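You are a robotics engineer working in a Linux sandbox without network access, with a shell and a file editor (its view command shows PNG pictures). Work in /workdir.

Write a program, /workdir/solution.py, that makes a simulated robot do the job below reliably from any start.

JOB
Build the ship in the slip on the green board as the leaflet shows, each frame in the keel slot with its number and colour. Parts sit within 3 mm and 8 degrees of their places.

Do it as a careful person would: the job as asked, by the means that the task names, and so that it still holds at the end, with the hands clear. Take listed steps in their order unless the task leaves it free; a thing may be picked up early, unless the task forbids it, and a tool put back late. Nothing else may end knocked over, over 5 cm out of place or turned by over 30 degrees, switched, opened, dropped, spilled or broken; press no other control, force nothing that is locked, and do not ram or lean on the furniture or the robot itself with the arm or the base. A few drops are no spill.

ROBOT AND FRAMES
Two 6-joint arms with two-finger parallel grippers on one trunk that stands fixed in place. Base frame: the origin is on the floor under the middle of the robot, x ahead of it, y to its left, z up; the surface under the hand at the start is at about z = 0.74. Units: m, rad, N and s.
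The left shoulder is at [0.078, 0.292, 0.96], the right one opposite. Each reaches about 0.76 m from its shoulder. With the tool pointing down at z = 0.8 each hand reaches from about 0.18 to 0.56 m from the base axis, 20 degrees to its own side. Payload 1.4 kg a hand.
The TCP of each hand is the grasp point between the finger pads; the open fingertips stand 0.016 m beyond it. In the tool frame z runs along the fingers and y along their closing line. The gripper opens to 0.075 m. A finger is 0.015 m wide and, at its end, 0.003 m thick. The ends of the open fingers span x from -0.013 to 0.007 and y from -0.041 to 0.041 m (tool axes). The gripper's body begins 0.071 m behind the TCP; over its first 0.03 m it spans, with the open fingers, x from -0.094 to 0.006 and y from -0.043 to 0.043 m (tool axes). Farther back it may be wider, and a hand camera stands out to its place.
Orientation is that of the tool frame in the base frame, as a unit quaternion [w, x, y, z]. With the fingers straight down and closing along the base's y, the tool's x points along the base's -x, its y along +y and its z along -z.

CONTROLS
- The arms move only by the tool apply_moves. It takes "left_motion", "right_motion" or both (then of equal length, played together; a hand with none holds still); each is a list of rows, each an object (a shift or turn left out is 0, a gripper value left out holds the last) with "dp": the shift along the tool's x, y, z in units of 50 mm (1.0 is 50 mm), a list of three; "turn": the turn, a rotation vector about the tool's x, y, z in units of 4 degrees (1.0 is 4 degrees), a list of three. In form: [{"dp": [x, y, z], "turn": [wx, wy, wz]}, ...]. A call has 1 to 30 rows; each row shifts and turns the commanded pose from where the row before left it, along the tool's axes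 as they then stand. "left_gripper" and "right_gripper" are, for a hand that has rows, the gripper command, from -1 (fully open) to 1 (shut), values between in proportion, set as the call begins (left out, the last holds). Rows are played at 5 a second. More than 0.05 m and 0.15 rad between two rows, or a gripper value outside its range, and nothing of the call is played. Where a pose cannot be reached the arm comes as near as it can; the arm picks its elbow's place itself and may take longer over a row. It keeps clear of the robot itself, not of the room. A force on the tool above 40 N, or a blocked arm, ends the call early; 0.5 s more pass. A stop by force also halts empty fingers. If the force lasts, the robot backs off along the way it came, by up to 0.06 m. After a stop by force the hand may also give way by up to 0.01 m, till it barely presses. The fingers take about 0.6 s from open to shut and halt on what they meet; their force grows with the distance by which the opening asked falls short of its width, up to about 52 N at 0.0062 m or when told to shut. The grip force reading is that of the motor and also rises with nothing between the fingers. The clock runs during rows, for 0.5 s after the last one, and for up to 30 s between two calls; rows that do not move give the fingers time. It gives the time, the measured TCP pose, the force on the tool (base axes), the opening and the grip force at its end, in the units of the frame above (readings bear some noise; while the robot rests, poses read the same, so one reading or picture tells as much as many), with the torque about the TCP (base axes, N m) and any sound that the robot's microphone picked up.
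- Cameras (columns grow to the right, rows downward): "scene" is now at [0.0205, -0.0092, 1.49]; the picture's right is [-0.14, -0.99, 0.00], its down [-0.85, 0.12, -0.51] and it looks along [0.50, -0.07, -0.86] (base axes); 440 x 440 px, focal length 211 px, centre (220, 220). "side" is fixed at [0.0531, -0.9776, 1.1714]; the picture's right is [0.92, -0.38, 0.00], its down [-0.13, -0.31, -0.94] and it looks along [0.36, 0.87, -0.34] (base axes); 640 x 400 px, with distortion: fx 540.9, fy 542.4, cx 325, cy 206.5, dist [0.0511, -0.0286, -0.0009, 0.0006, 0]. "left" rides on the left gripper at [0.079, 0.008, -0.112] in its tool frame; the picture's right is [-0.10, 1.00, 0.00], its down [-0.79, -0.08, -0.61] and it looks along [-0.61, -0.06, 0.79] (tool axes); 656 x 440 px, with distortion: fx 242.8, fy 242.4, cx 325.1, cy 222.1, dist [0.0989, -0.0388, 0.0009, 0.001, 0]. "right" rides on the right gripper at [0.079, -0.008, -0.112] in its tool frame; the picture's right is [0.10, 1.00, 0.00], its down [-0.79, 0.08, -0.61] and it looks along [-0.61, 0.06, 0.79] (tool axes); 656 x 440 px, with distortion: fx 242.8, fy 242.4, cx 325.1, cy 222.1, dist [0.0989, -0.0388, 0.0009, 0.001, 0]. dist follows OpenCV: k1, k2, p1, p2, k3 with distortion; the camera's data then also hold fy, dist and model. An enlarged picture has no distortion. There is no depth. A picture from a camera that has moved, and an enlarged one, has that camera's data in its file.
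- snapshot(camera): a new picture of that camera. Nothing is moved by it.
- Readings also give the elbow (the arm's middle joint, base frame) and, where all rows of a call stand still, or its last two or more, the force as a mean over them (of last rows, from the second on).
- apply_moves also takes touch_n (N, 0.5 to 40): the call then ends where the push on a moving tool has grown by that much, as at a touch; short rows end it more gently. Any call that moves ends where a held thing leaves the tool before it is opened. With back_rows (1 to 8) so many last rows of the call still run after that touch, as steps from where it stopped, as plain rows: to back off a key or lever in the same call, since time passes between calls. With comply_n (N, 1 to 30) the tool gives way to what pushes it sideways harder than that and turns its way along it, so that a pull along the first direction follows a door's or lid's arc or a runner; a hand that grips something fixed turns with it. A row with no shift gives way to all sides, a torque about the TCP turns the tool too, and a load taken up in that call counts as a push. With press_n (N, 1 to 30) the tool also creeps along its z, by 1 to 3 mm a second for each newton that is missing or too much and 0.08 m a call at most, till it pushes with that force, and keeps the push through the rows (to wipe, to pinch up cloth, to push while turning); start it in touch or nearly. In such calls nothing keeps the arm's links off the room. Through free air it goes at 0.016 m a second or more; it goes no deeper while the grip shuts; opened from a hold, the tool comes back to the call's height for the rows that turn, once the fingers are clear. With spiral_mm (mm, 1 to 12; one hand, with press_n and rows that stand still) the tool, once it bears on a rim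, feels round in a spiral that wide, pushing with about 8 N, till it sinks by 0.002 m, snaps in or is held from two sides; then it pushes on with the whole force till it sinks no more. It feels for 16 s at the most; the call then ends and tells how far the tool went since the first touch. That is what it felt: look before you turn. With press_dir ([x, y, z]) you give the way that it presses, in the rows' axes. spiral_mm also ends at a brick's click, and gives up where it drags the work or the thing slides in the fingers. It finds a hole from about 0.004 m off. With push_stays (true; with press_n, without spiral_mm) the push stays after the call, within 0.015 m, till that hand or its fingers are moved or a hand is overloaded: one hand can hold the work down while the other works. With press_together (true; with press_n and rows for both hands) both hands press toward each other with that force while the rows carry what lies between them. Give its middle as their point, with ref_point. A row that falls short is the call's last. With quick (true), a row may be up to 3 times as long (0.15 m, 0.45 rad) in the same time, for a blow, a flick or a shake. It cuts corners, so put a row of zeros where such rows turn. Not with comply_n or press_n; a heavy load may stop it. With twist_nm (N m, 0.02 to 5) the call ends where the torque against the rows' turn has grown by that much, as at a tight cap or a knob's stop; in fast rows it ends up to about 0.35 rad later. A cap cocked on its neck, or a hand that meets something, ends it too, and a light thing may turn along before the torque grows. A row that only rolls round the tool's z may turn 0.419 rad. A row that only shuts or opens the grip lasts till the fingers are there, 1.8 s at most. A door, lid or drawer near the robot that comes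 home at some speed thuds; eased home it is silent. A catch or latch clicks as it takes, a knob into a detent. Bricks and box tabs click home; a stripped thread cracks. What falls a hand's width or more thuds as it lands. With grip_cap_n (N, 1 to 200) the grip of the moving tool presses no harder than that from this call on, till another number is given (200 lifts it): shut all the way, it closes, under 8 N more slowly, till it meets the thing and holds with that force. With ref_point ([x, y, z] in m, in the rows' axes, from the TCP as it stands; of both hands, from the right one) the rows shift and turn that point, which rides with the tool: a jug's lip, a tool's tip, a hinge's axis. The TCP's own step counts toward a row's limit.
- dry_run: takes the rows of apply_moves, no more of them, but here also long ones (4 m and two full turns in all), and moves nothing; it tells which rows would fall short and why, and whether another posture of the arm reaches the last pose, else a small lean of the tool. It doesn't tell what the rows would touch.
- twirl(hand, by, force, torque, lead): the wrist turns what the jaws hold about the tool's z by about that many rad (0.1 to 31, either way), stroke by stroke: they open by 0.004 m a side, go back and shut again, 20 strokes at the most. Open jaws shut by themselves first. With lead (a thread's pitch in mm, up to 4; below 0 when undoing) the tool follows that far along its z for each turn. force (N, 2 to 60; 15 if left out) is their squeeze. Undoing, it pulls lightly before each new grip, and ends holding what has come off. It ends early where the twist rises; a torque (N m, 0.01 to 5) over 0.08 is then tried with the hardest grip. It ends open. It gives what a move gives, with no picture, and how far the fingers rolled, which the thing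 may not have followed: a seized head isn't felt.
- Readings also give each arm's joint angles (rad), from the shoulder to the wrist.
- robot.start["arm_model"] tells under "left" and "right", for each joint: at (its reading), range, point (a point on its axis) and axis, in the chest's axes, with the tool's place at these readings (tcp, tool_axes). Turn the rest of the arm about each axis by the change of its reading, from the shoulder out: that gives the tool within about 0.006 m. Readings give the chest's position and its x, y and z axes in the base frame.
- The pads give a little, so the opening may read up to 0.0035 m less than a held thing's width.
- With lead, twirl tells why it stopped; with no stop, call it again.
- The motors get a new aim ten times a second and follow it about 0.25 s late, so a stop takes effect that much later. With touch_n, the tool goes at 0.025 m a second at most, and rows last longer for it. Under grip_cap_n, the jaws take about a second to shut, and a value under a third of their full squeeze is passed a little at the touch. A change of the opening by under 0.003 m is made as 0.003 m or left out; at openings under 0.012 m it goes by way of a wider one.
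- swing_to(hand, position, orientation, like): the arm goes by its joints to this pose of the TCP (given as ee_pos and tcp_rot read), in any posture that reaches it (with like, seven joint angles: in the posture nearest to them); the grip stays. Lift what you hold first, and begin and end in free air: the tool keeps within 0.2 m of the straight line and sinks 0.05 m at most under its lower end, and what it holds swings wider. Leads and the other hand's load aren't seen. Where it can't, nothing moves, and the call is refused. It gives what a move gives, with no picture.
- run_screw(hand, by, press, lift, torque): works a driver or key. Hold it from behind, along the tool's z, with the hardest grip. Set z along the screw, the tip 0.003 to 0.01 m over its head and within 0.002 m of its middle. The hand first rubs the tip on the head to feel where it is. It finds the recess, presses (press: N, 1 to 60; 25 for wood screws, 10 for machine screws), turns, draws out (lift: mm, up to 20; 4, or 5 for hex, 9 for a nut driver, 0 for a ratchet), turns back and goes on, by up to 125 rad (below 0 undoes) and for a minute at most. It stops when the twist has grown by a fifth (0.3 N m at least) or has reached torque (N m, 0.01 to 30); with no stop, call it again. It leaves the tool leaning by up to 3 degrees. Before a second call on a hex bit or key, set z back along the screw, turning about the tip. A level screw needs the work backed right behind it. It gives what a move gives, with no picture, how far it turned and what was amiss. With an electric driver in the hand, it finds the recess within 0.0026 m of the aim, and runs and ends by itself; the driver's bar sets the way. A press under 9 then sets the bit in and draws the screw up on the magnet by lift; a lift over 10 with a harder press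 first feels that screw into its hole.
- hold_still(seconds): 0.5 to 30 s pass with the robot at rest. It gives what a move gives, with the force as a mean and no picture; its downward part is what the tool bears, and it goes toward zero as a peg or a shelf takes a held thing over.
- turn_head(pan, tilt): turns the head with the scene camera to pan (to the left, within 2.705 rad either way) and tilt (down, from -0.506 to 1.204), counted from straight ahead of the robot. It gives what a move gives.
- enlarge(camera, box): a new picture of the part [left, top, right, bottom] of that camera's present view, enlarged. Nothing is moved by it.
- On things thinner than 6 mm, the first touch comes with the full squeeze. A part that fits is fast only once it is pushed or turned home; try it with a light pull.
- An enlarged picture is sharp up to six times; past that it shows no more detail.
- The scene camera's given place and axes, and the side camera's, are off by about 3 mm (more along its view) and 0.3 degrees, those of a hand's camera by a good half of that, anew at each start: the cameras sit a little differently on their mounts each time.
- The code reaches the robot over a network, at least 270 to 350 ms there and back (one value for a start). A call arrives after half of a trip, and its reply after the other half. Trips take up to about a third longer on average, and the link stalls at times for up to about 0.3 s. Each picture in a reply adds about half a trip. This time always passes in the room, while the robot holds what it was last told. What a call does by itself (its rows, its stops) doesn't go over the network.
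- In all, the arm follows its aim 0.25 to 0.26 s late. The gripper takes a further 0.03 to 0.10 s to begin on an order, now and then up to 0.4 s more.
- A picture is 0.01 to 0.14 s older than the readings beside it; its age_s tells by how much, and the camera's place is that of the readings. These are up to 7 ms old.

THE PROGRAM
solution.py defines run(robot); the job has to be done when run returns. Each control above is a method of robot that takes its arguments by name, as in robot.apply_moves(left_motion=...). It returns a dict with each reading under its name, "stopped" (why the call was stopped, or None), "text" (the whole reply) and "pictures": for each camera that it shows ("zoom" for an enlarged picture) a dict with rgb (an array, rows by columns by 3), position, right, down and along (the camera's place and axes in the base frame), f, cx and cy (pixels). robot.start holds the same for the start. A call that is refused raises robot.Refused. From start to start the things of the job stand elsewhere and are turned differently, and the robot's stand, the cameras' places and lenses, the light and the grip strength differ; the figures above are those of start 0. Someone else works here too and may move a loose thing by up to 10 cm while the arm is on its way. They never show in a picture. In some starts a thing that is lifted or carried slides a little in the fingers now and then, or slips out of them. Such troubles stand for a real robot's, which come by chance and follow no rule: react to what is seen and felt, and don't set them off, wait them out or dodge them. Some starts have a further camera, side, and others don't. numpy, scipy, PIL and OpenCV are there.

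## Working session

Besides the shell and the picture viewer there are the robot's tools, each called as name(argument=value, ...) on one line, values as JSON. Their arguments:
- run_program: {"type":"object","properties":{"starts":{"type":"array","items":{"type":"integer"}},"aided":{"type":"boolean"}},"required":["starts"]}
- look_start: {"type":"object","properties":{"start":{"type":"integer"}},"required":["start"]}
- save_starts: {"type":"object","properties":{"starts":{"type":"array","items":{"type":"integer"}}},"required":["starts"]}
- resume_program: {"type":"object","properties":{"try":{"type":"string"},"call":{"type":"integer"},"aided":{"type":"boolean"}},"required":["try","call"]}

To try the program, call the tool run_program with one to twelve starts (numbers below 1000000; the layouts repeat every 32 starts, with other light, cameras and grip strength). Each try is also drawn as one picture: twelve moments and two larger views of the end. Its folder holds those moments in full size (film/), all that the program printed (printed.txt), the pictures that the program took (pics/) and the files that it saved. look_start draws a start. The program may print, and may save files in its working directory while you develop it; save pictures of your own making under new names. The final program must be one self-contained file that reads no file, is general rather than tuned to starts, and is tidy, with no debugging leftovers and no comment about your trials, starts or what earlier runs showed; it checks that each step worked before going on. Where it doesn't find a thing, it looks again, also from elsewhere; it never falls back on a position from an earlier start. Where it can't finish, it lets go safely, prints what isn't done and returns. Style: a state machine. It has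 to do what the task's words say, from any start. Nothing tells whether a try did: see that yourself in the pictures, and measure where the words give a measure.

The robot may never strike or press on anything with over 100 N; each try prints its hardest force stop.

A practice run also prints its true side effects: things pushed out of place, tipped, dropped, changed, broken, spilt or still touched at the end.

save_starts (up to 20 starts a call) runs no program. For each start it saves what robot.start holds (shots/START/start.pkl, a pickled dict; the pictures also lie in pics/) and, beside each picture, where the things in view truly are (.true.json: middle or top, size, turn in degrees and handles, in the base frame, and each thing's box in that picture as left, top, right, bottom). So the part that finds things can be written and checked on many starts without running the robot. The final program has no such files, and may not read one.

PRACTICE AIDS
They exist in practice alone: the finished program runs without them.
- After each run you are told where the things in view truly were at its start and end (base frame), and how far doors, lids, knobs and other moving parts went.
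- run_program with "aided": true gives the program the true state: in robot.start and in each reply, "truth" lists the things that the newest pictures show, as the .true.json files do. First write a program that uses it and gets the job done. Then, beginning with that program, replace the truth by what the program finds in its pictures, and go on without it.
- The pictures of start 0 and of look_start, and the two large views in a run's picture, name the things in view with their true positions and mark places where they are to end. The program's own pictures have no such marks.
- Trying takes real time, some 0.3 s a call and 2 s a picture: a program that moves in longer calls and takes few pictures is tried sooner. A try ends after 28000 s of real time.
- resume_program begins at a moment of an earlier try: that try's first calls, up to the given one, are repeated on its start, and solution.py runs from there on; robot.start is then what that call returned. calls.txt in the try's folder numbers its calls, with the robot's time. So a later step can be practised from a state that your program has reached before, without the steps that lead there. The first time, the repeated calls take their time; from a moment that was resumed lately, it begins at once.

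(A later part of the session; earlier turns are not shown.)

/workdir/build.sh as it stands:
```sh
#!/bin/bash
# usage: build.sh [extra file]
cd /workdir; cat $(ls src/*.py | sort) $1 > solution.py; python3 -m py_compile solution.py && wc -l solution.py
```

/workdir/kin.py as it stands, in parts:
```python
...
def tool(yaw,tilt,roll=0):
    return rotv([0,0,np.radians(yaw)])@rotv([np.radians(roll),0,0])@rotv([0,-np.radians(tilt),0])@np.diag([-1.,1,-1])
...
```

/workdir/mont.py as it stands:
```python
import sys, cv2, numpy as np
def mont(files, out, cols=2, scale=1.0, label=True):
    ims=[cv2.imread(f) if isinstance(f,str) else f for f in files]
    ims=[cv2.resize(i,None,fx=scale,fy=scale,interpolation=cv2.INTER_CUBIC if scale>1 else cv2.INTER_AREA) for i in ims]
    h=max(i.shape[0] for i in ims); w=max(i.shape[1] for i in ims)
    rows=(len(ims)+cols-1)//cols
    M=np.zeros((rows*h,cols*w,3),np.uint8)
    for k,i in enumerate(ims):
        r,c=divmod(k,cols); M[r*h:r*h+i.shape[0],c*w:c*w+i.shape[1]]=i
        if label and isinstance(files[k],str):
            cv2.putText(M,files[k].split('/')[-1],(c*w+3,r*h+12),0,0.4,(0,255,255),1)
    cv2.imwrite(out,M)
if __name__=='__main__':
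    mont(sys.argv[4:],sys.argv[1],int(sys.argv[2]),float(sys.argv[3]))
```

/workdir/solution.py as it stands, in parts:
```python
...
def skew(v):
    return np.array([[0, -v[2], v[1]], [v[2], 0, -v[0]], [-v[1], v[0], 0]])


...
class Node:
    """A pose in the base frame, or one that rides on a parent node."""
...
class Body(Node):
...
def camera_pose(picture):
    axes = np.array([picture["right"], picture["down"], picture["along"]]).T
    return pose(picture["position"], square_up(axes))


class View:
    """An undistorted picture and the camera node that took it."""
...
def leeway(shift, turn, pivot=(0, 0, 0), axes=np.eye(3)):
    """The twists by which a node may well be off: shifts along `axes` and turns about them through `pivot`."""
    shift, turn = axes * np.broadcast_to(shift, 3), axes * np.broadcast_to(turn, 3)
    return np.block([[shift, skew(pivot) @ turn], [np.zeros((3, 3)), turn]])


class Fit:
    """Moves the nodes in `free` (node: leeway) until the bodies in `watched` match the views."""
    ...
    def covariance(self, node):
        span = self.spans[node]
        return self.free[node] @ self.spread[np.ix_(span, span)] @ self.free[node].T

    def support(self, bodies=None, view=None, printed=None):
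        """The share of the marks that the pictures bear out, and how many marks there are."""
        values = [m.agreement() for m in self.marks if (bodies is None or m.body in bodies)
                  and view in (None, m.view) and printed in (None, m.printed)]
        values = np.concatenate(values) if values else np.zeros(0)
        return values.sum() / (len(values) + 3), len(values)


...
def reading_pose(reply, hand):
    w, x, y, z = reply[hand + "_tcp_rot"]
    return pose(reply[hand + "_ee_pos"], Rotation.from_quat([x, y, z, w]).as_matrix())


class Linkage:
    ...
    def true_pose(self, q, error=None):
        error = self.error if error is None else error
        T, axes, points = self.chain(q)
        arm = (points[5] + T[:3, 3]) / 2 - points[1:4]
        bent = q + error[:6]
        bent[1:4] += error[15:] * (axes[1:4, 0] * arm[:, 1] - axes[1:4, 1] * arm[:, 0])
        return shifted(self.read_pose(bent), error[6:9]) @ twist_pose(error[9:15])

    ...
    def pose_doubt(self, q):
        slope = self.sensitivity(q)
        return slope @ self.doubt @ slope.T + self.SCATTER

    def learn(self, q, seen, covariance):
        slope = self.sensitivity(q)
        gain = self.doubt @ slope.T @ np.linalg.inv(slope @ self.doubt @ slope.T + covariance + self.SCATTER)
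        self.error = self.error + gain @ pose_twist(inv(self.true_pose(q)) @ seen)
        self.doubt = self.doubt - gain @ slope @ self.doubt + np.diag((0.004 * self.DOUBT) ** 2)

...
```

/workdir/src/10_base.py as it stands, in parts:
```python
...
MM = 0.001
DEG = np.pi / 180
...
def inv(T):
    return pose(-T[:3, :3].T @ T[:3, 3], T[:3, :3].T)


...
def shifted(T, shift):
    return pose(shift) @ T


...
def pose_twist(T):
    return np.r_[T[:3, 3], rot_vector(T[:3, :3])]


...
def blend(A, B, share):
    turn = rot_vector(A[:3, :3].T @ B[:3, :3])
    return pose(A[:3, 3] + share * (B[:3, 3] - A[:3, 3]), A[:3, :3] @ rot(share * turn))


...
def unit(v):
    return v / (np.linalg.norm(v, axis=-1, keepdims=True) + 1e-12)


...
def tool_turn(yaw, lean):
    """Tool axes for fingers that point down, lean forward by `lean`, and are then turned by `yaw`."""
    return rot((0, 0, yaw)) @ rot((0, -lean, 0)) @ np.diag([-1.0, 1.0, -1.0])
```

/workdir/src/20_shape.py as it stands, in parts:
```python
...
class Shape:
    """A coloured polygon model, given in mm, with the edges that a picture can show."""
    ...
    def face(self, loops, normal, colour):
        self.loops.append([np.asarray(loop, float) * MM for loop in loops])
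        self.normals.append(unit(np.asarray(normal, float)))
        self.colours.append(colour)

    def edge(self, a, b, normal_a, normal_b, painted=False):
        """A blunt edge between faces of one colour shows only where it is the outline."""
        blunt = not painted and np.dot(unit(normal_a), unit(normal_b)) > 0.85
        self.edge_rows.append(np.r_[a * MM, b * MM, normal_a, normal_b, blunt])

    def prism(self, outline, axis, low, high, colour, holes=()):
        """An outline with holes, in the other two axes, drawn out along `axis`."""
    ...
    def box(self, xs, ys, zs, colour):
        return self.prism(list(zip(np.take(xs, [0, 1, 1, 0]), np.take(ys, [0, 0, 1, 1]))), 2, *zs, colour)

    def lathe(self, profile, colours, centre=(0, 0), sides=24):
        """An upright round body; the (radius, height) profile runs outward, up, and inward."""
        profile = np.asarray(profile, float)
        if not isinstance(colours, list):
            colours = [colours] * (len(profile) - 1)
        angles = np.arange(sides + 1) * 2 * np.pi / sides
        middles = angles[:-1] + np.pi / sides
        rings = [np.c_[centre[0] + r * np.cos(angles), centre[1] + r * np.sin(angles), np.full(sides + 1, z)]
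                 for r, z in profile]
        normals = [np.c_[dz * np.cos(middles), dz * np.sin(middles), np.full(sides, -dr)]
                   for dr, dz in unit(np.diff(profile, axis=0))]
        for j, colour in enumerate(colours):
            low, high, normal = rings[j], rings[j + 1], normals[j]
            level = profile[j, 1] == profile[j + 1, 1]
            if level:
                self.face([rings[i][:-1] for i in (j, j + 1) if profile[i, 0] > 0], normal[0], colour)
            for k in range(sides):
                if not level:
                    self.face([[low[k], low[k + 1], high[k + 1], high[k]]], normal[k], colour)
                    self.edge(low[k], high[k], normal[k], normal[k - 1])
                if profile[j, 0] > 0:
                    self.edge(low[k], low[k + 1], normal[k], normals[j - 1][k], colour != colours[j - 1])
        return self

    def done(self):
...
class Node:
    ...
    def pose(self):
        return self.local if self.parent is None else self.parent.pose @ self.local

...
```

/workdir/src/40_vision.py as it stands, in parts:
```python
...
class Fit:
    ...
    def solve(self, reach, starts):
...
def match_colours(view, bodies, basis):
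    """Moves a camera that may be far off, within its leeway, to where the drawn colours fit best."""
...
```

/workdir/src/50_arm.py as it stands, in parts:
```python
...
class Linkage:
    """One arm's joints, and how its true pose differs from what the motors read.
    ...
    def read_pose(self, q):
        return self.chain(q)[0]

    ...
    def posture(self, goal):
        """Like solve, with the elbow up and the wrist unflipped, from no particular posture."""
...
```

View /workdir/v/a.png

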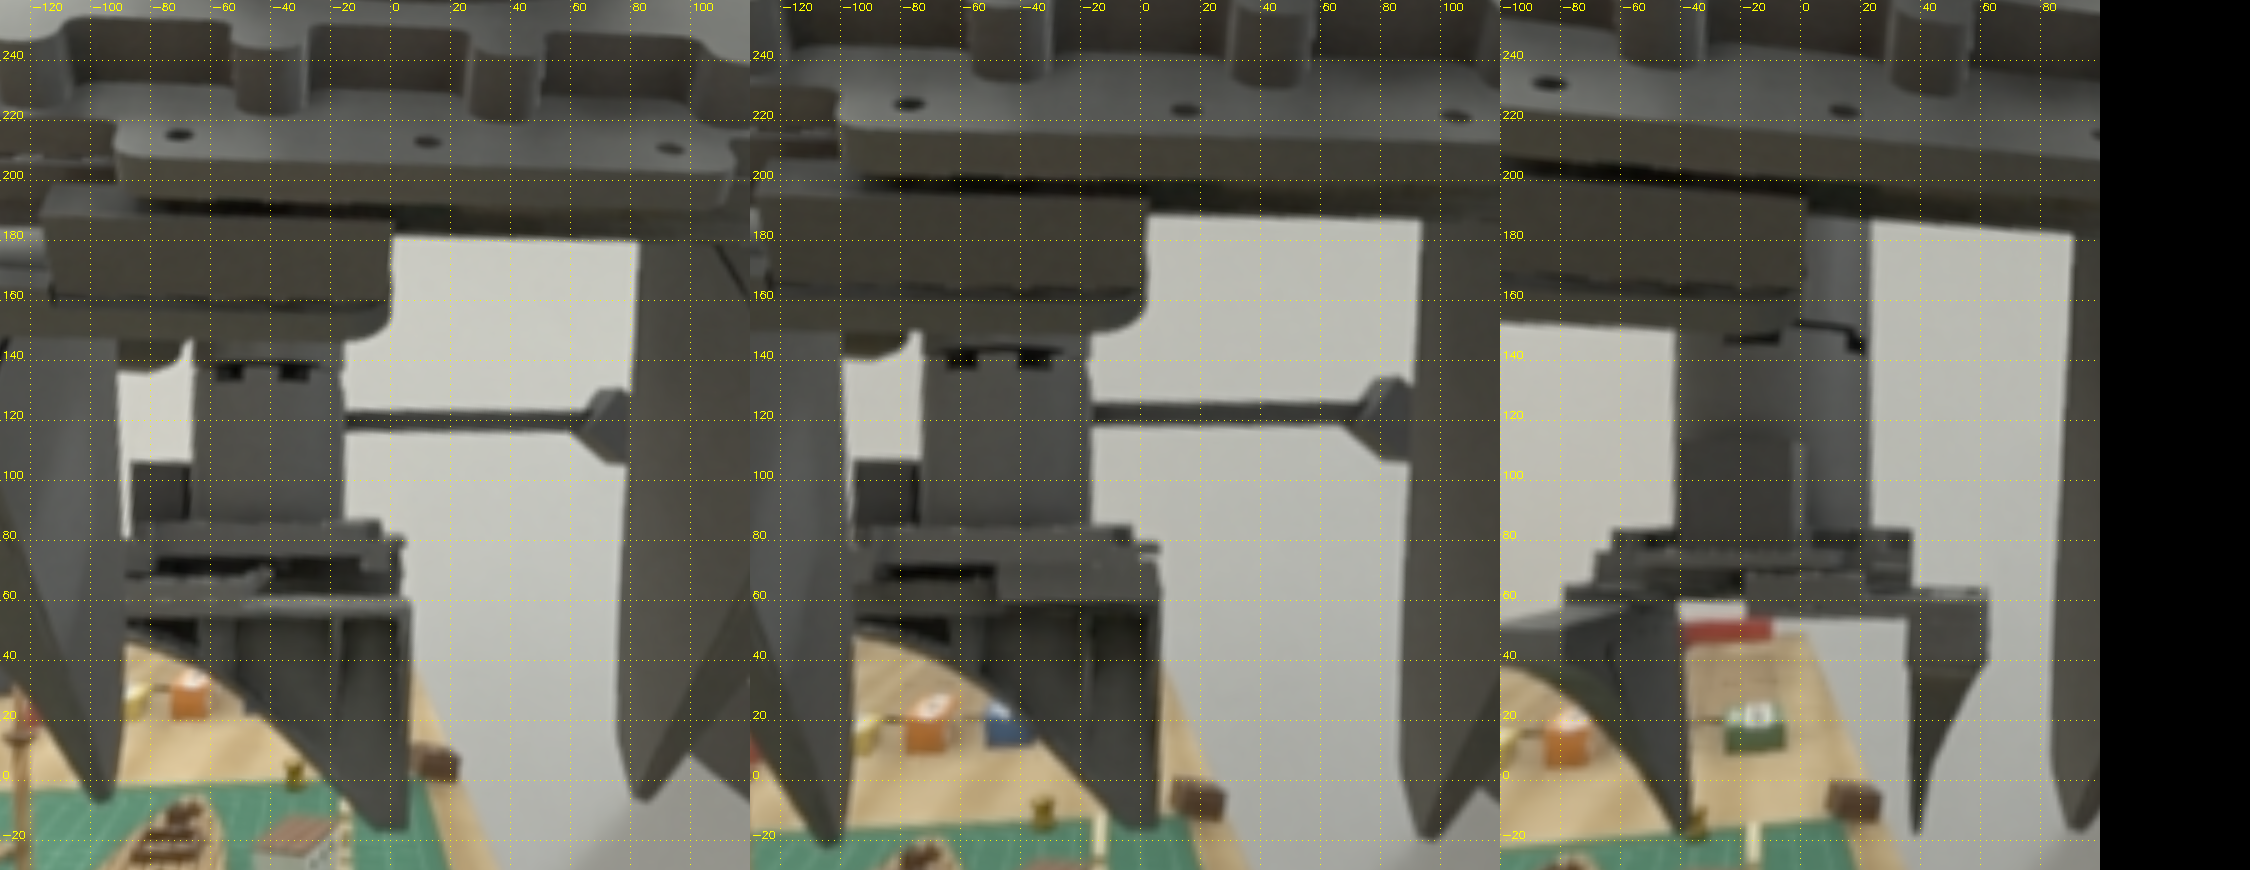

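View /workdir/v/b.png

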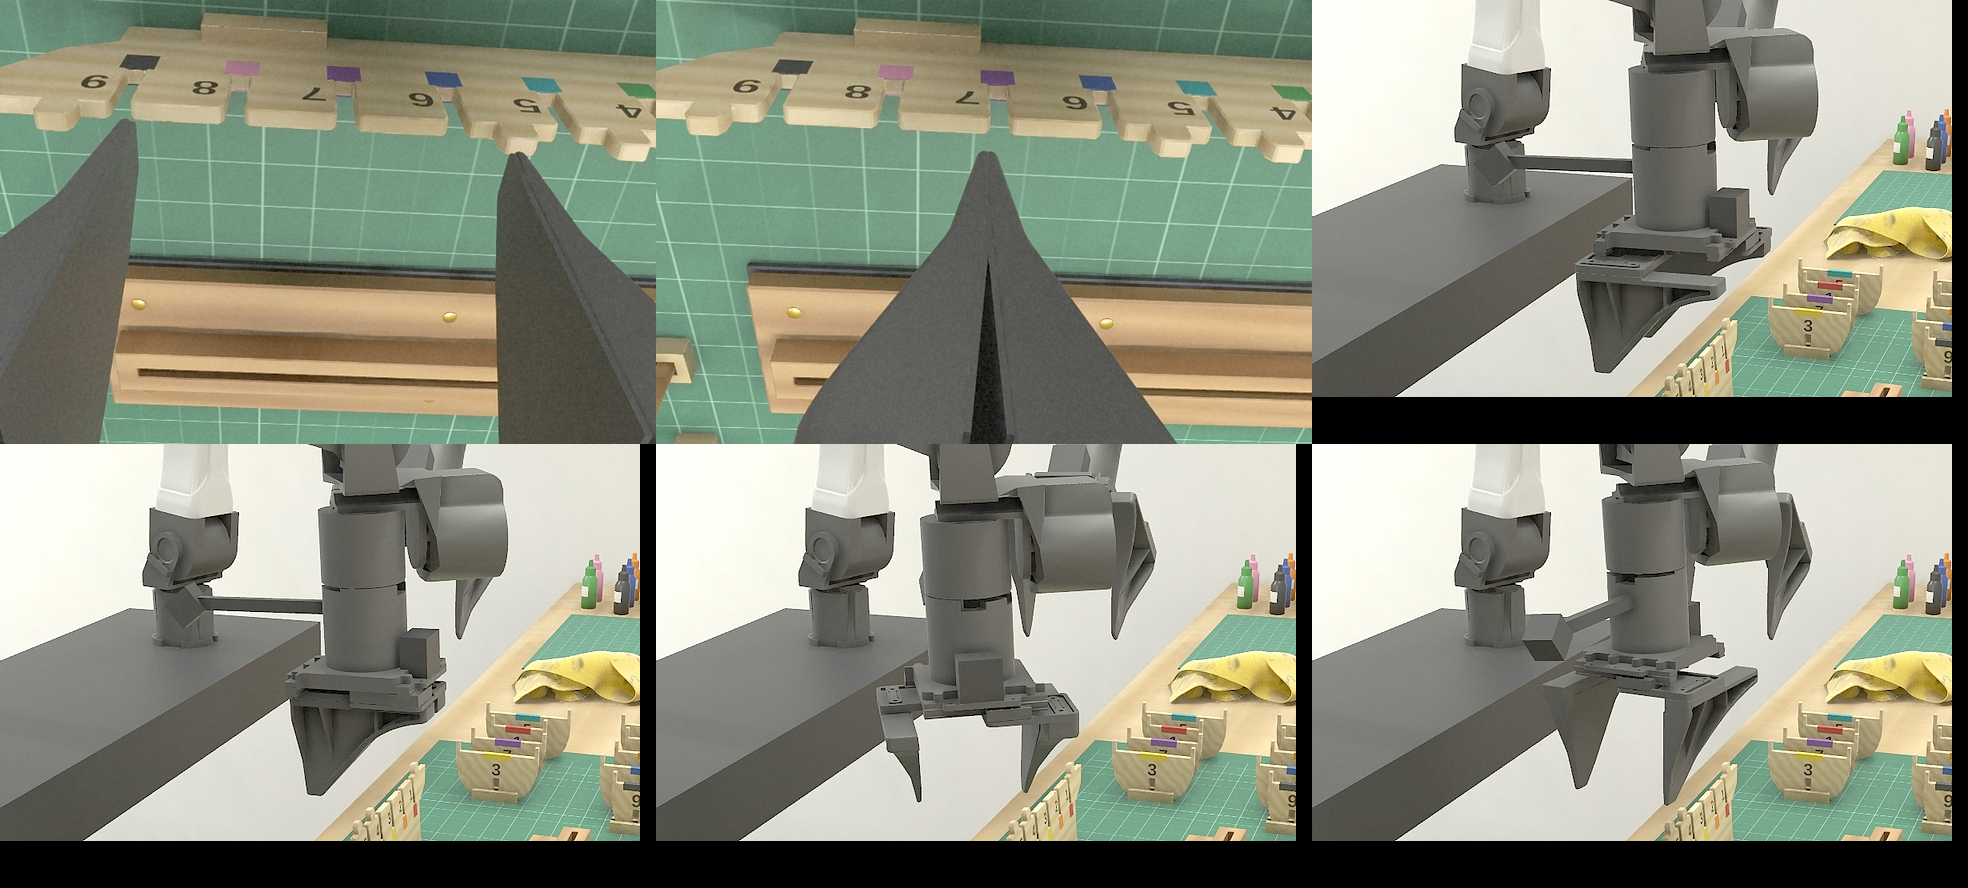

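```bash
cd /workdir; cp src/30_kit.py kit_D.py; cat > src/30_kit.py <<'EOF'
# ----------------------------------------------------------------------------- the kit
# Sizes are in mm. Every part has the axes that it has in the finished ship: x across it,
# y towards the stern, z up. The board's origin lies on its top, under the middle of the slip.

GREEN, BENCH, RUBBER, STEEL = (68, 122, 92), (200, 165, 112), (58, 58, 60), (75, 75, 75)
PLY, BLOCK, BEECH = (214, 186, 140), (190, 160, 115), (196, 146, 98)
PLANK, WALNUT, SPAR = (168, 130, 86), (122, 88, 68), (165, 115, 72)
ROOF, WHITE, HOOP = (135, 100, 78), (215, 215, 210), (45, 40, 35)
BRASS, DULL_BRASS = (215, 175, 55), (135, 120, 25)
BANDS = {1: (185, 50, 50), 2: (235, 125, 45), 3: (240, 205, 65), 4: (70, 160, 75), 5: (55, 150, 160),
         6: (55, 85, 175), 7: (125, 68, 160), 8: (232, 140, 185), 9: (55, 55, 58)}
FRAME_WIDTH = {1: 58, 2: 71, 3: 80, 4: 86, 5: 90, 6: 83, 7: 75, 8: 64, 9: 46}
BOARD_X, BOARD_Y, BOARD_THICK = (-205, 125), (-430, 430), 5
RACKS = [(-100, 262 + 46 * k) for k in range(4)] + [(40, 216 + 46 * k) for k in range(5)]
KEEL_STAND = (-140, 5)
MAST_STANDS = [(15, -192), (85, -192)]
GROOVE_FLOOR, KEEL_TOP, DECK_TOP = 13.1, 61.3, 4


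def rectangle(half_x, half_y, y=0):
    return [(-half_x, y - half_y), (half_x, y - half_y), (half_x, y + half_y), (-half_x, y + half_y)]


def mirrored(half):
    return half + [(-a, b) for a, b in half[::-1]]


def slot_y(number):
    return 150 - 30 * number


def board_shape():
    shape = Shape().box(BOARD_X, BOARD_Y, (-BOARD_THICK, 0), GREEN)
    dot = 860 / 1024                                    # the grid is printed on a raster this fine
    ys = (np.floor((np.arange(-400, 401, 20) + 430) / dot) + 0.5) * dot - 430
    shape.lines = MM * np.array([[(x, -400, 0), (x, 400, 0)] for x in range(-190, 111, 20)] +
                                [[(-190, y, 0), (110, y, 0)] for y in ys])
    return shape.done()


def bench_shape():
    return Shape().box((-235, 500), (-1000, 1000), (-40, -BOARD_THICK), BENCH).done()


def slip_shape():
    shape = Shape().prism(rectangle(41.4, 149.5), 2, 0, 5, RUBBER).prism(rectangle(40, 148), 2, 5, 13.1, BEECH)
    return shape.prism(rectangle(11.5, 138.9), 2, GROOVE_FLOOR, 27.7, BEECH, [rectangle(2.65, 130.4)]).done()


def stands_shape():
    shape = Shape()
    for sides in (np.array([2.9, 7.9]), np.array([-7.9, -2.9])):
        for x, y in RACKS:
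            shape.box((x - 22, x + 22), y + sides, (0, 10), BLOCK)
        for y in (KEEL_STAND[1] - 82.5, KEEL_STAND[1] + 82.5):
            shape.box(KEEL_STAND[0] + sides, (y - 17.5, y + 17.5), (0, 10), BLOCK)
    for centre in MAST_STANDS:
        shape.prism(np.add(rectangle(9.5, 9.5), centre), 2, 0, 10, PLY, [np.add(rectangle(4.5, 4.5), centre)])
    return shape.done()


def keel_shape():
    top = KEEL_TOP
    cuts = [(slot_y(n), [(4, top), (2.8, top - 2), (2.8, 37.8)]) for n in BANDS]
    cuts += [(y, [(4.8, top), (4.8, 68.2), (3.7, 70.2)]) for y in (135, 15, -15, -135)]
    outline = [(-130, 2), (-128.5, 0), (128.5, 0), (130, 2), (130, 13), (134, 36.5), (154, 45.5), (160, top)]
    for y, half in sorted(cuts, reverse=True):
        outline += [(y + a, z) for a, z in mirrored(half)]
    outline += [(-160, top), (-160, 68), (-191, 76), (-191, 71.5), (-165, 64), (-156, 42), (-145, 24), (-130, 15)]
    shape = Shape().prism(outline, 0, -2.5, 2.5, PLY)
    for n, colour in BANDS.items():
        shape.box((-2.6, 2.6), (slot_y(n) - 5, slot_y(n) + 5), (26.7, 37.7), colour)
    return shape.done()


def frame_shape(number):
    w = FRAME_WIDTH[number] / 2
    half = [(2.75, 22.3), (2.75, 2), (3.9, 0), (0.3 * w, 0.2), (0.6 * w, 3), (0.77 * w, 8), (0.9 * w, 17),
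            (0.975 * w, 30), (w, 46), (w, 56), (w - 2.7, 56), (w - 3.4, 54), (w - 3.4, 46)]
    shape = Shape().prism(mirrored(half), 1, -2.52, 2.52, PLY)
    return shape.box((-13, 13), (-2.62, 2.62), (40.1, 46.2), BANDS[number]).done()


def deck_shape(side, holes, hatch_y, hatch_half, socket_y, rings):
    shape = Shape().prism(mirrored(side), 2, 0, DECK_TOP, PLANK, [rectangle(2.76, 5.3, y) for y in holes])
    shape.prism(rectangle(18.45, hatch_half + 3.05, hatch_y), 2, DECK_TOP, 12.9, WALNUT,
                [rectangle(15.4, hatch_half, hatch_y)])
    for centre, inner, outer, top in [((0, socket_y), 4.25, 7.46, 19.9)] + rings:
        shape.lathe([(outer, DECK_TOP), (outer, top), (inner, top), (inner, DECK_TOP)], WALNUT, centre)
    return shape.done()


def fore_deck_shape():
    side = [(39, 74), (35.4, 45), (31.5, 15), (26, -15), (17, -45), (5.7, -76.5)]
    return deck_shape(side, (60, -60), 29, 15.4, -7, [((0, -37), 8.95, 10.9, 8.9)])


def aft_deck_shape():
    side = [(16.7, 78.5), (23.8, 41), (29.6, 11), (34, -19), (37.1, -49), (39, -78)]
    return deck_shape(side, (56, -64), 7, 23.4, -39, [((x, -53), 6.9, 8.85, 8.9) for x in (-25, 25)])


def house_shape():
    return Shape().prism(rectangle(15.05, 23), 2, 1.2, 27, WHITE).prism(rectangle(17, 25), 2, 27, 28.3, ROOF).done()


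def grating_shape():
    return Shape().prism(rectangle(15, 15), 2, 0.8, 21, WALNUT).done()


def cask_shape():
    lower = [(0, 0), (5.65, 0), (6.3, 1), (6.75, 5), (6.85, 6.25)]
    profile = lower + [(7.2, 10)] + [(r, 20 - z) for r, z in lower[::-1]]
    return Shape().lathe(profile, [SPAR] * 3 + [HOOP, SPAR, SPAR, HOOP, SPAR, SPAR, BEECH]).done()


def capstan_shape():
    profile = [(0, 0), (7.4, 0), (8.4, 1), (8.4, 6), (6.7, 9), (6.2, 14.9), (8.5, 17.1), (8.5, 20.1), (0, 22)]
    return Shape().lathe(profile, [DULL_BRASS] * 7 + [BRASS]).done()


def mast_shape():
    profile = [(0, 0), (3, 0), (4.02, 1.5), (3.75, 95.5), (8.85, 97.8), (8.85, 101), (2.95, 101), (1.9, 137.5), (0, 138)]
    return Shape().lathe(profile, [SPAR] * 3 + [WALNUT] * 3 + [SPAR] * 2).done()


def finger_shape(side):
    """A finger in the tool's axes, with the hand shut; it lies on the `side` (1 or -1) of the closing line."""
    sections = [(16, -4.5, 6, 0, 2.6), (13, -7, 6.5, 0, 3), (-2, -17, 6.5, 0, 6.5), (-20, -33, 6.5, 1, 15.5),
                (-40, -62, 6.5, 2.3, 26), (-48, -90, 6.5, 2.8, 26), (-62, -90, 6.5, 3, 26)]
    rings = [[(x, side * y, z) for x, y in ((x0, y0), (x1, y0), (x1, y1), (x0, y1))] for z, x0, x1, y0, y1 in sections]
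    return Shape().loft(rings, STEEL).done()


EOF
python3 - <<'EOF'
s=open('src/20_shape.py').read()
s=s.replace('''    def lathe(self''','''    def loft(self, rings, colour):
        """A body through a row of convex rings that have equally many corners."""
        rings = np.asarray(rings, float)
        centres = rings.mean(1)
        ahead = np.roll(rings, -1, 1)
        normals = unit(np.cross(ahead[1:] - rings[:-1], rings[1:] - ahead[:-1]))
        normals *= np.sign(np.sum(normals * (rings[:-1] - centres[:-1, None]), 2, keepdims=True))
        caps = unit(centres[[0, -1]] - centres[[1, -2]]) * (0, 0, 1)
        for ring, cap in zip(rings[[0, -1]], caps):
            self.face([ring], cap, colour)
        for j, k in np.ndindex(normals.shape[:2]):
            self.face([[rings[j, k], ahead[j, k], ahead[j + 1, k], rings[j + 1, k]]], normals[j, k], colour)
            self.edge(rings[j, k], rings[j + 1, k], normals[j, k], normals[j, k - 1])
            self.edge(rings[j, k], ahead[j, k], normals[j, k], normals[j - 1, k] if j else caps[0])
        return self

    def lathe(self''')
open('src/20_shape.py','w').write(s)
EOF
cat > x2.py <<'EOF'

import pickle
def run(robot):
    st=robot.start; h='right'; K=Linkage(st,h); log=[]
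    def quat(T):
        x,y,z,w=Rotation.from_matrix(T[:3,:3]).as_quat(); return [w,x,y,z]
    S={}
    def swing(T):
        r=robot.swing_to(hand=h,position=T[:3,3].tolist(),orientation=quat(T)); S['cmd']=T; return r
    def play(Ts,**kw):
        rows=[]
        for T in Ts:
            t=pose_twist(inv(S['cmd'])@T); rows.append(dict(dp=(t[:3]/.05).tolist(),turn=(t[3:]/(4*DEG)).tolist())); S['cmd']=T
        return robot.apply_moves(right_motion=rows,**kw)
    def rec(tag,r,pic=True):
        p=robot.enlarge(camera=h,box=[128,40,528,310]) if pic else None
        log.append((tag,S['cmd'],r,p))
    swing(pose((.45,-.12,.95),tool_turn(0,10*DEG)))
    T0=pose((.47,-.11,.85),tool_turn(0,10*DEG)); rec('swing',swing(T0)); q0=K.solve(T0,K.posture(T0),False)
    rec('still',robot.hold_still(seconds=3))
    for a in np.r_[np.arange(1,8),np.arange(6,-8,-1),np.arange(-6,3)]*0.2*DEG:
        rec('tri',play([K.read_pose(q0+a)]))
    rec('still',robot.hold_still(seconds=5))
    for side in (1,-1):
        play([K.read_pose(q0+side*1.5*DEG)]*2)
        seq=[a*s*side for a,s in zip(np.array([1.0,.8,.65,.5,.4,.3,.2,.1,0])*DEG,itertools.cycle([-1,1]))]
        rec('dither2',play([K.read_pose(q0+a) for a in seq for _ in range(2)]))
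        play([K.read_pose(q0+side*1.5*DEG)]*2)
        rec('dither1',play([K.read_pose(q0+a) for a in seq]))
        play([K.read_pose(q0+side*1.5*DEG)]*2)
        rec('direct',play([T0]))
        play([K.read_pose(q0+side*1.5*DEG)]*2)
        rec('slow',play([K.read_pose(q0+side*a*DEG) for a in (1.1,.7,.4,.2,.1,0)]))
    T1=pose((.36,-.3,.95),tool_turn(-1.0,0*DEG))
    rec('far',play([blend(T0,T1,s) for s in np.linspace(0,1,10)[1:]]),False)
    T2=pose((.3,-.15,.9),tool_turn(0.7,0*DEG))
    rec('far',play([blend(T1,T2,s) for s in np.linspace(0,1,15)[1:]]),False)
    rec('back',play([blend(T2,T0,s) for s in np.linspace(0,1,10)[1:]]))
    # press on the mat, closed fingers
    play([T0],right_gripper=1)
    T3=pose((.45,-.11,.79),tool_turn(0,0)); rec('down',play([blend(T0,T3,s) for s in np.linspace(0,1,7)[1:]]))
    for k in range(1,13): rec('press',play([shifted(T3,(0,0,-.004*k-.012))]),k%2==0)
    rec('up',play([shifted(T3,(0,0,-.03)),T3]))
    rec('touch',play([shifted(T3,(0,0,-.01*k)) for k in range(1,7)],touch_n=2))
    rec('after',robot.apply_moves(right_motion=[{'dp':[0,0,-.4]}]*2))
    print(robot.dry_run(right_motion=[{'dp':[0,0,-.4]}])['text'])
    pickle.dump((st,log),open('log.pkl','wb'))
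EOF
./build.sh x2.py
```

```text
803 solution.py
```

run_program(starts=[1,2])

```text
start 1: the program ran to its end; ended at 132 s after 123 calls; force stops 0; side effects: none; picture: runs/008_start1/film.png
truly, at the start (base frame, m): plywood keel middle [0.38, -0.046, 0.783], turned -90.0 degrees; number one frame middle [0.42, 0.319, 0.773], turned -90.0 degrees; number two frame middle [0.56, 0.273, 0.773], turned -90.0 degrees; number three frame middle [0.42, 0.227, 0.773], turned -90.0 degrees; number four frame middle [0.56, 0.365, 0.773], turned -90.0 degrees; number five frame middle [0.42, 0.365, 0.773], turned -90.0 degrees; number six frame middle [0.56, 0.227, 0.773], turned -90.0 degrees; number seven frame middle [0.42, 0.273, 0.773], turned -90.0 degrees; number eight frame middle [0.56, 0.319, 0.773], turned -90.0 degrees; number nine frame middle [0.56, 0.181, 0.773], turned -90.0 degrees; aft deck middle [0.648, -0.351, 0.755], turned -29.0 degrees; fore deck middle [0.48, -0.348, 0.755], turned -90.0 degrees; white deckhouse middle [0.401, -0.276, 0.759], turned -112.0 degrees; cargo grating middle [0.307, -0.467, 0.754], turned 12.0 degrees; brass capstan middle [0.41, -0.442, 0.756], turned 111.0 degrees; water cask middle [0.35, -0.181, 0.755], turned -113.0 degrees
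truly, at the end (base frame, m): plywood keel middle [0.38, -0.046, 0.783], turned -90.0 degrees; number one frame middle [0.42, 0.319, 0.773], turned -90.0 degrees; number two frame middle [0.56, 0.273, 0.773], turned -90.0 degrees; number three frame middle [0.42, 0.227, 0.773], turned -90.0 degrees; number four frame middle [0.56, 0.365, 0.773], turned -90.0 degrees; number five frame middle [0.42, 0.365, 0.773], turned -90.0 degrees; number six frame middle [0.56, 0.227, 0.773], turned -90.0 degrees; number seven frame middle [0.42, 0.273, 0.773], turned -90.0 degrees; number eight frame middle [0.56, 0.319, 0.773], turned -90.0 degrees; number nine frame middle [0.56, 0.181, 0.773], turned -90.0 degrees; aft deck middle [0.648, -0.351, 0.755], turned -29.0 degrees; fore deck middle [0.48, -0.348, 0.755], turned -90.0 degrees; white deckhouse middle [0.401, -0.276, 0.759], turned -112.0 degrees; cargo grating middle [0.307, -0.467, 0.754], turned 12.0 degrees; brass capstan middle [0.41, -0.442, 0.756], turned 111.0 degrees; water cask middle [0.35, -0.181, 0.755], turned -113.0 degrees
every row is in reach

start 2: the program ran to its end; ended at 133 s after 123 calls; force stops 0; side effects: none; picture: runs/008_start2/film.png
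truly, at the start (base frame, m): plywood keel middle [0.38, -0.096, 0.783], turned -90.0 degrees; number one frame middle [0.42, 0.269, 0.773], turned -90.0 degrees; number two frame middle [0.56, 0.223, 0.773], turned -90.0 degrees; number three frame middle [0.42, 0.177, 0.773], turned -90.0 degrees; number four frame middle [0.56, 0.315, 0.773], turned -90.0 degrees; number five frame middle [0.42, 0.315, 0.773], turned -90.0 degrees; number six frame middle [0.56, 0.177, 0.773], turned -90.0 degrees; number seven frame middle [0.42, 0.223, 0.773], turned -90.0 degrees; number eight frame middle [0.56, 0.269, 0.773], turned -90.0 degrees; number nine frame middle [0.56, 0.131, 0.773], turned -90.0 degrees; aft deck middle [0.612, -0.388, 0.755], turned -88.0 degrees; fore deck middle [0.422, -0.369, 0.755], turned -16.0 degrees; white deckhouse middle [0.429, -0.138, 0.759], turned -124.0 degrees; cargo grating middle [0.429, -0.266, 0.755], turned -62.0 degrees; brass capstan middle [0.398, -0.501, 0.756], turned -179.0 degrees; water cask middle [0.631, -0.152, 0.755], turned 68.0 degrees
truly, at the end (base frame, m): plywood keel middle [0.38, -0.096, 0.783], turned -90.0 degrees; number one frame middle [0.42, 0.269, 0.773], turned -90.0 degrees; number two frame middle [0.56, 0.223, 0.773], turned -90.0 degrees; number three frame middle [0.42, 0.177, 0.773], turned -90.0 degrees; number four frame middle [0.56, 0.315, 0.773], turned -90.0 degrees; number five frame middle [0.42, 0.315, 0.773], turned -90.0 degrees; number six frame middle [0.56, 0.177, 0.773], turned -90.0 degrees; number seven frame middle [0.42, 0.223, 0.773], turned -90.0 degrees; number eight frame middle [0.56, 0.269, 0.773], turned -90.0 degrees; number nine frame middle [0.56, 0.131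, 0.773], turned -90.0 degrees; aft deck middle [0.612, -0.388, 0.755], turned -88.0 degrees; fore deck middle [0.422, -0.369, 0.755], turned -16.0 degrees; white deckhouse middle [0.428, -0.139, 0.759], turned -123.0 degrees; cargo grating middle [0.429, -0.266, 0.755], turned -62.0 degrees; brass capstan middle [0.398, -0.501, 0.756], turned -179.0 degrees; water cask middle [0.631, -0.152, 0.755], turned 68.0 degrees
every row is in reach
```

```bash
cd /workdir; ls -la --time-style=full-iso runs/008_start1/log.pkl runs/008_start2/log.pkl runs/008_start1/solution.py solution.py; cat > t10.py <<'EOF'
from dev import *
for run,O in (('008_start1',(.52,-.036,.745)),('008_start2',(.52,-.086,.745))):
    st,log=pickle.load(open(f'runs/{run}/log.pkl','rb')); O=np.array(O); h='right'; K=Linkage(st,h)
    B={n:Body(f(),pose(O)) for n,f in [('board',board_shape),('bench',bench_shape),('slip',slip_shape),('stands',stands_shape)]}
    B['keel']=Body(keel_shape(),pose(O+[-.14,.005,0])); bodies=list(B.values()); watched=bodies[:1]+bodies[2:]
    first=True; out=[]
    for tag,cmd,r,p in log:
        q=np.array(r[h+'_joint angles'])[K.JOINTS]; qc=K.solve(cmd,q,False); Tr=reading_pose(r,h)
        s=f"{tag:8s} t={r['time']:.1f} "
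        if first: q00=qc
        s+=f"c {(qc-q00)[0]/DEG:5.2f} c-r {(qc-q)/DEG}"
        if p:
            pic=p['pictures']['zoom']; M=inv(reading_pose(p,h))@camera_pose(pic); tool=Node(K.true_pose(q)); cam=Node(M,tool); v=View(pic,cam)
            if first:
                A=np.block([[M[:3,:3].T,-M[:3,:3].T@skew(M[:3,3])],[np.zeros((3,3)),M[:3,:3].T]])
                match_colours(v,bodies,A@np.linalg.cholesky(K.pose_doubt(q))); tool.local=cam.pose@inv(M); cam.local=M
                Fit([v],bodies,watched,{tool:leeway(.003,.015)},[.008,.003],40)
            f=Fit([v],bodies,watched,{tool:leeway(.002,.008)},[.003,.001,.001],10)
            if first: K.learn(q,tool.local,f.covariance(tool)); K.learn(q,tool.local,f.covariance(tool))
            qt=K.solve(tool.local,q); s+=f" c-t {(qc-qt)/DEG} {f.support()[0]:.2f} dx {(tool.local-K.true_pose(qc))[:3,3]*1e3}"
            out.append((tag,qc,q,qt))
        if tag in('press','touch','after','down','up'): s=f"{tag} cmd {cmd[:3,3]*1e3} read {Tr[:3,3]*1e3} F {r[h+'_force']} {r['stopped']} c-r {(qc-q)/DEG}"+(f" true {tool.local[:3,3]*1e3}" if p else '')
        first=False
        if run=='008_start1' or tag not in('tri','press'): print(s)
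    pickle.dump(out,open(f'v/{run}.pkl','wb'))
EOF
python3 t10.py
```

```text
-rw-r--r-- 1 agent agent 48671882 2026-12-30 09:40:36.155618895 +0000 runs/008_start1/log.pkl
-rw-r--r-- 1 agent agent    38470 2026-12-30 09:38:51.128849568 +0000 runs/008_start1/solution.py
-rw-r--r-- 1 agent agent 48672230 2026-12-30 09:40:38.583618998 +0000 runs/008_start2/log.pkl
-rw-r--r-- 1 agent agent    38470 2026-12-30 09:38:18.634229156 +0000 solution.pyTraceback (most recent call last):
  File "/workdir/t10.py", line 13, in <module>
    pic=p['pictures']['zoom']; M=inv(reading_pose(p,h))@camera_pose(pic); tool=Node(K.true_pose(q)); cam=Node(M,tool); v=View(pic,cam)
                                     ~~~~~~~~~~~~^^^^^
  File "lib", line 665, in reading_pose
KeyError: 'right_tcp_rot'
```

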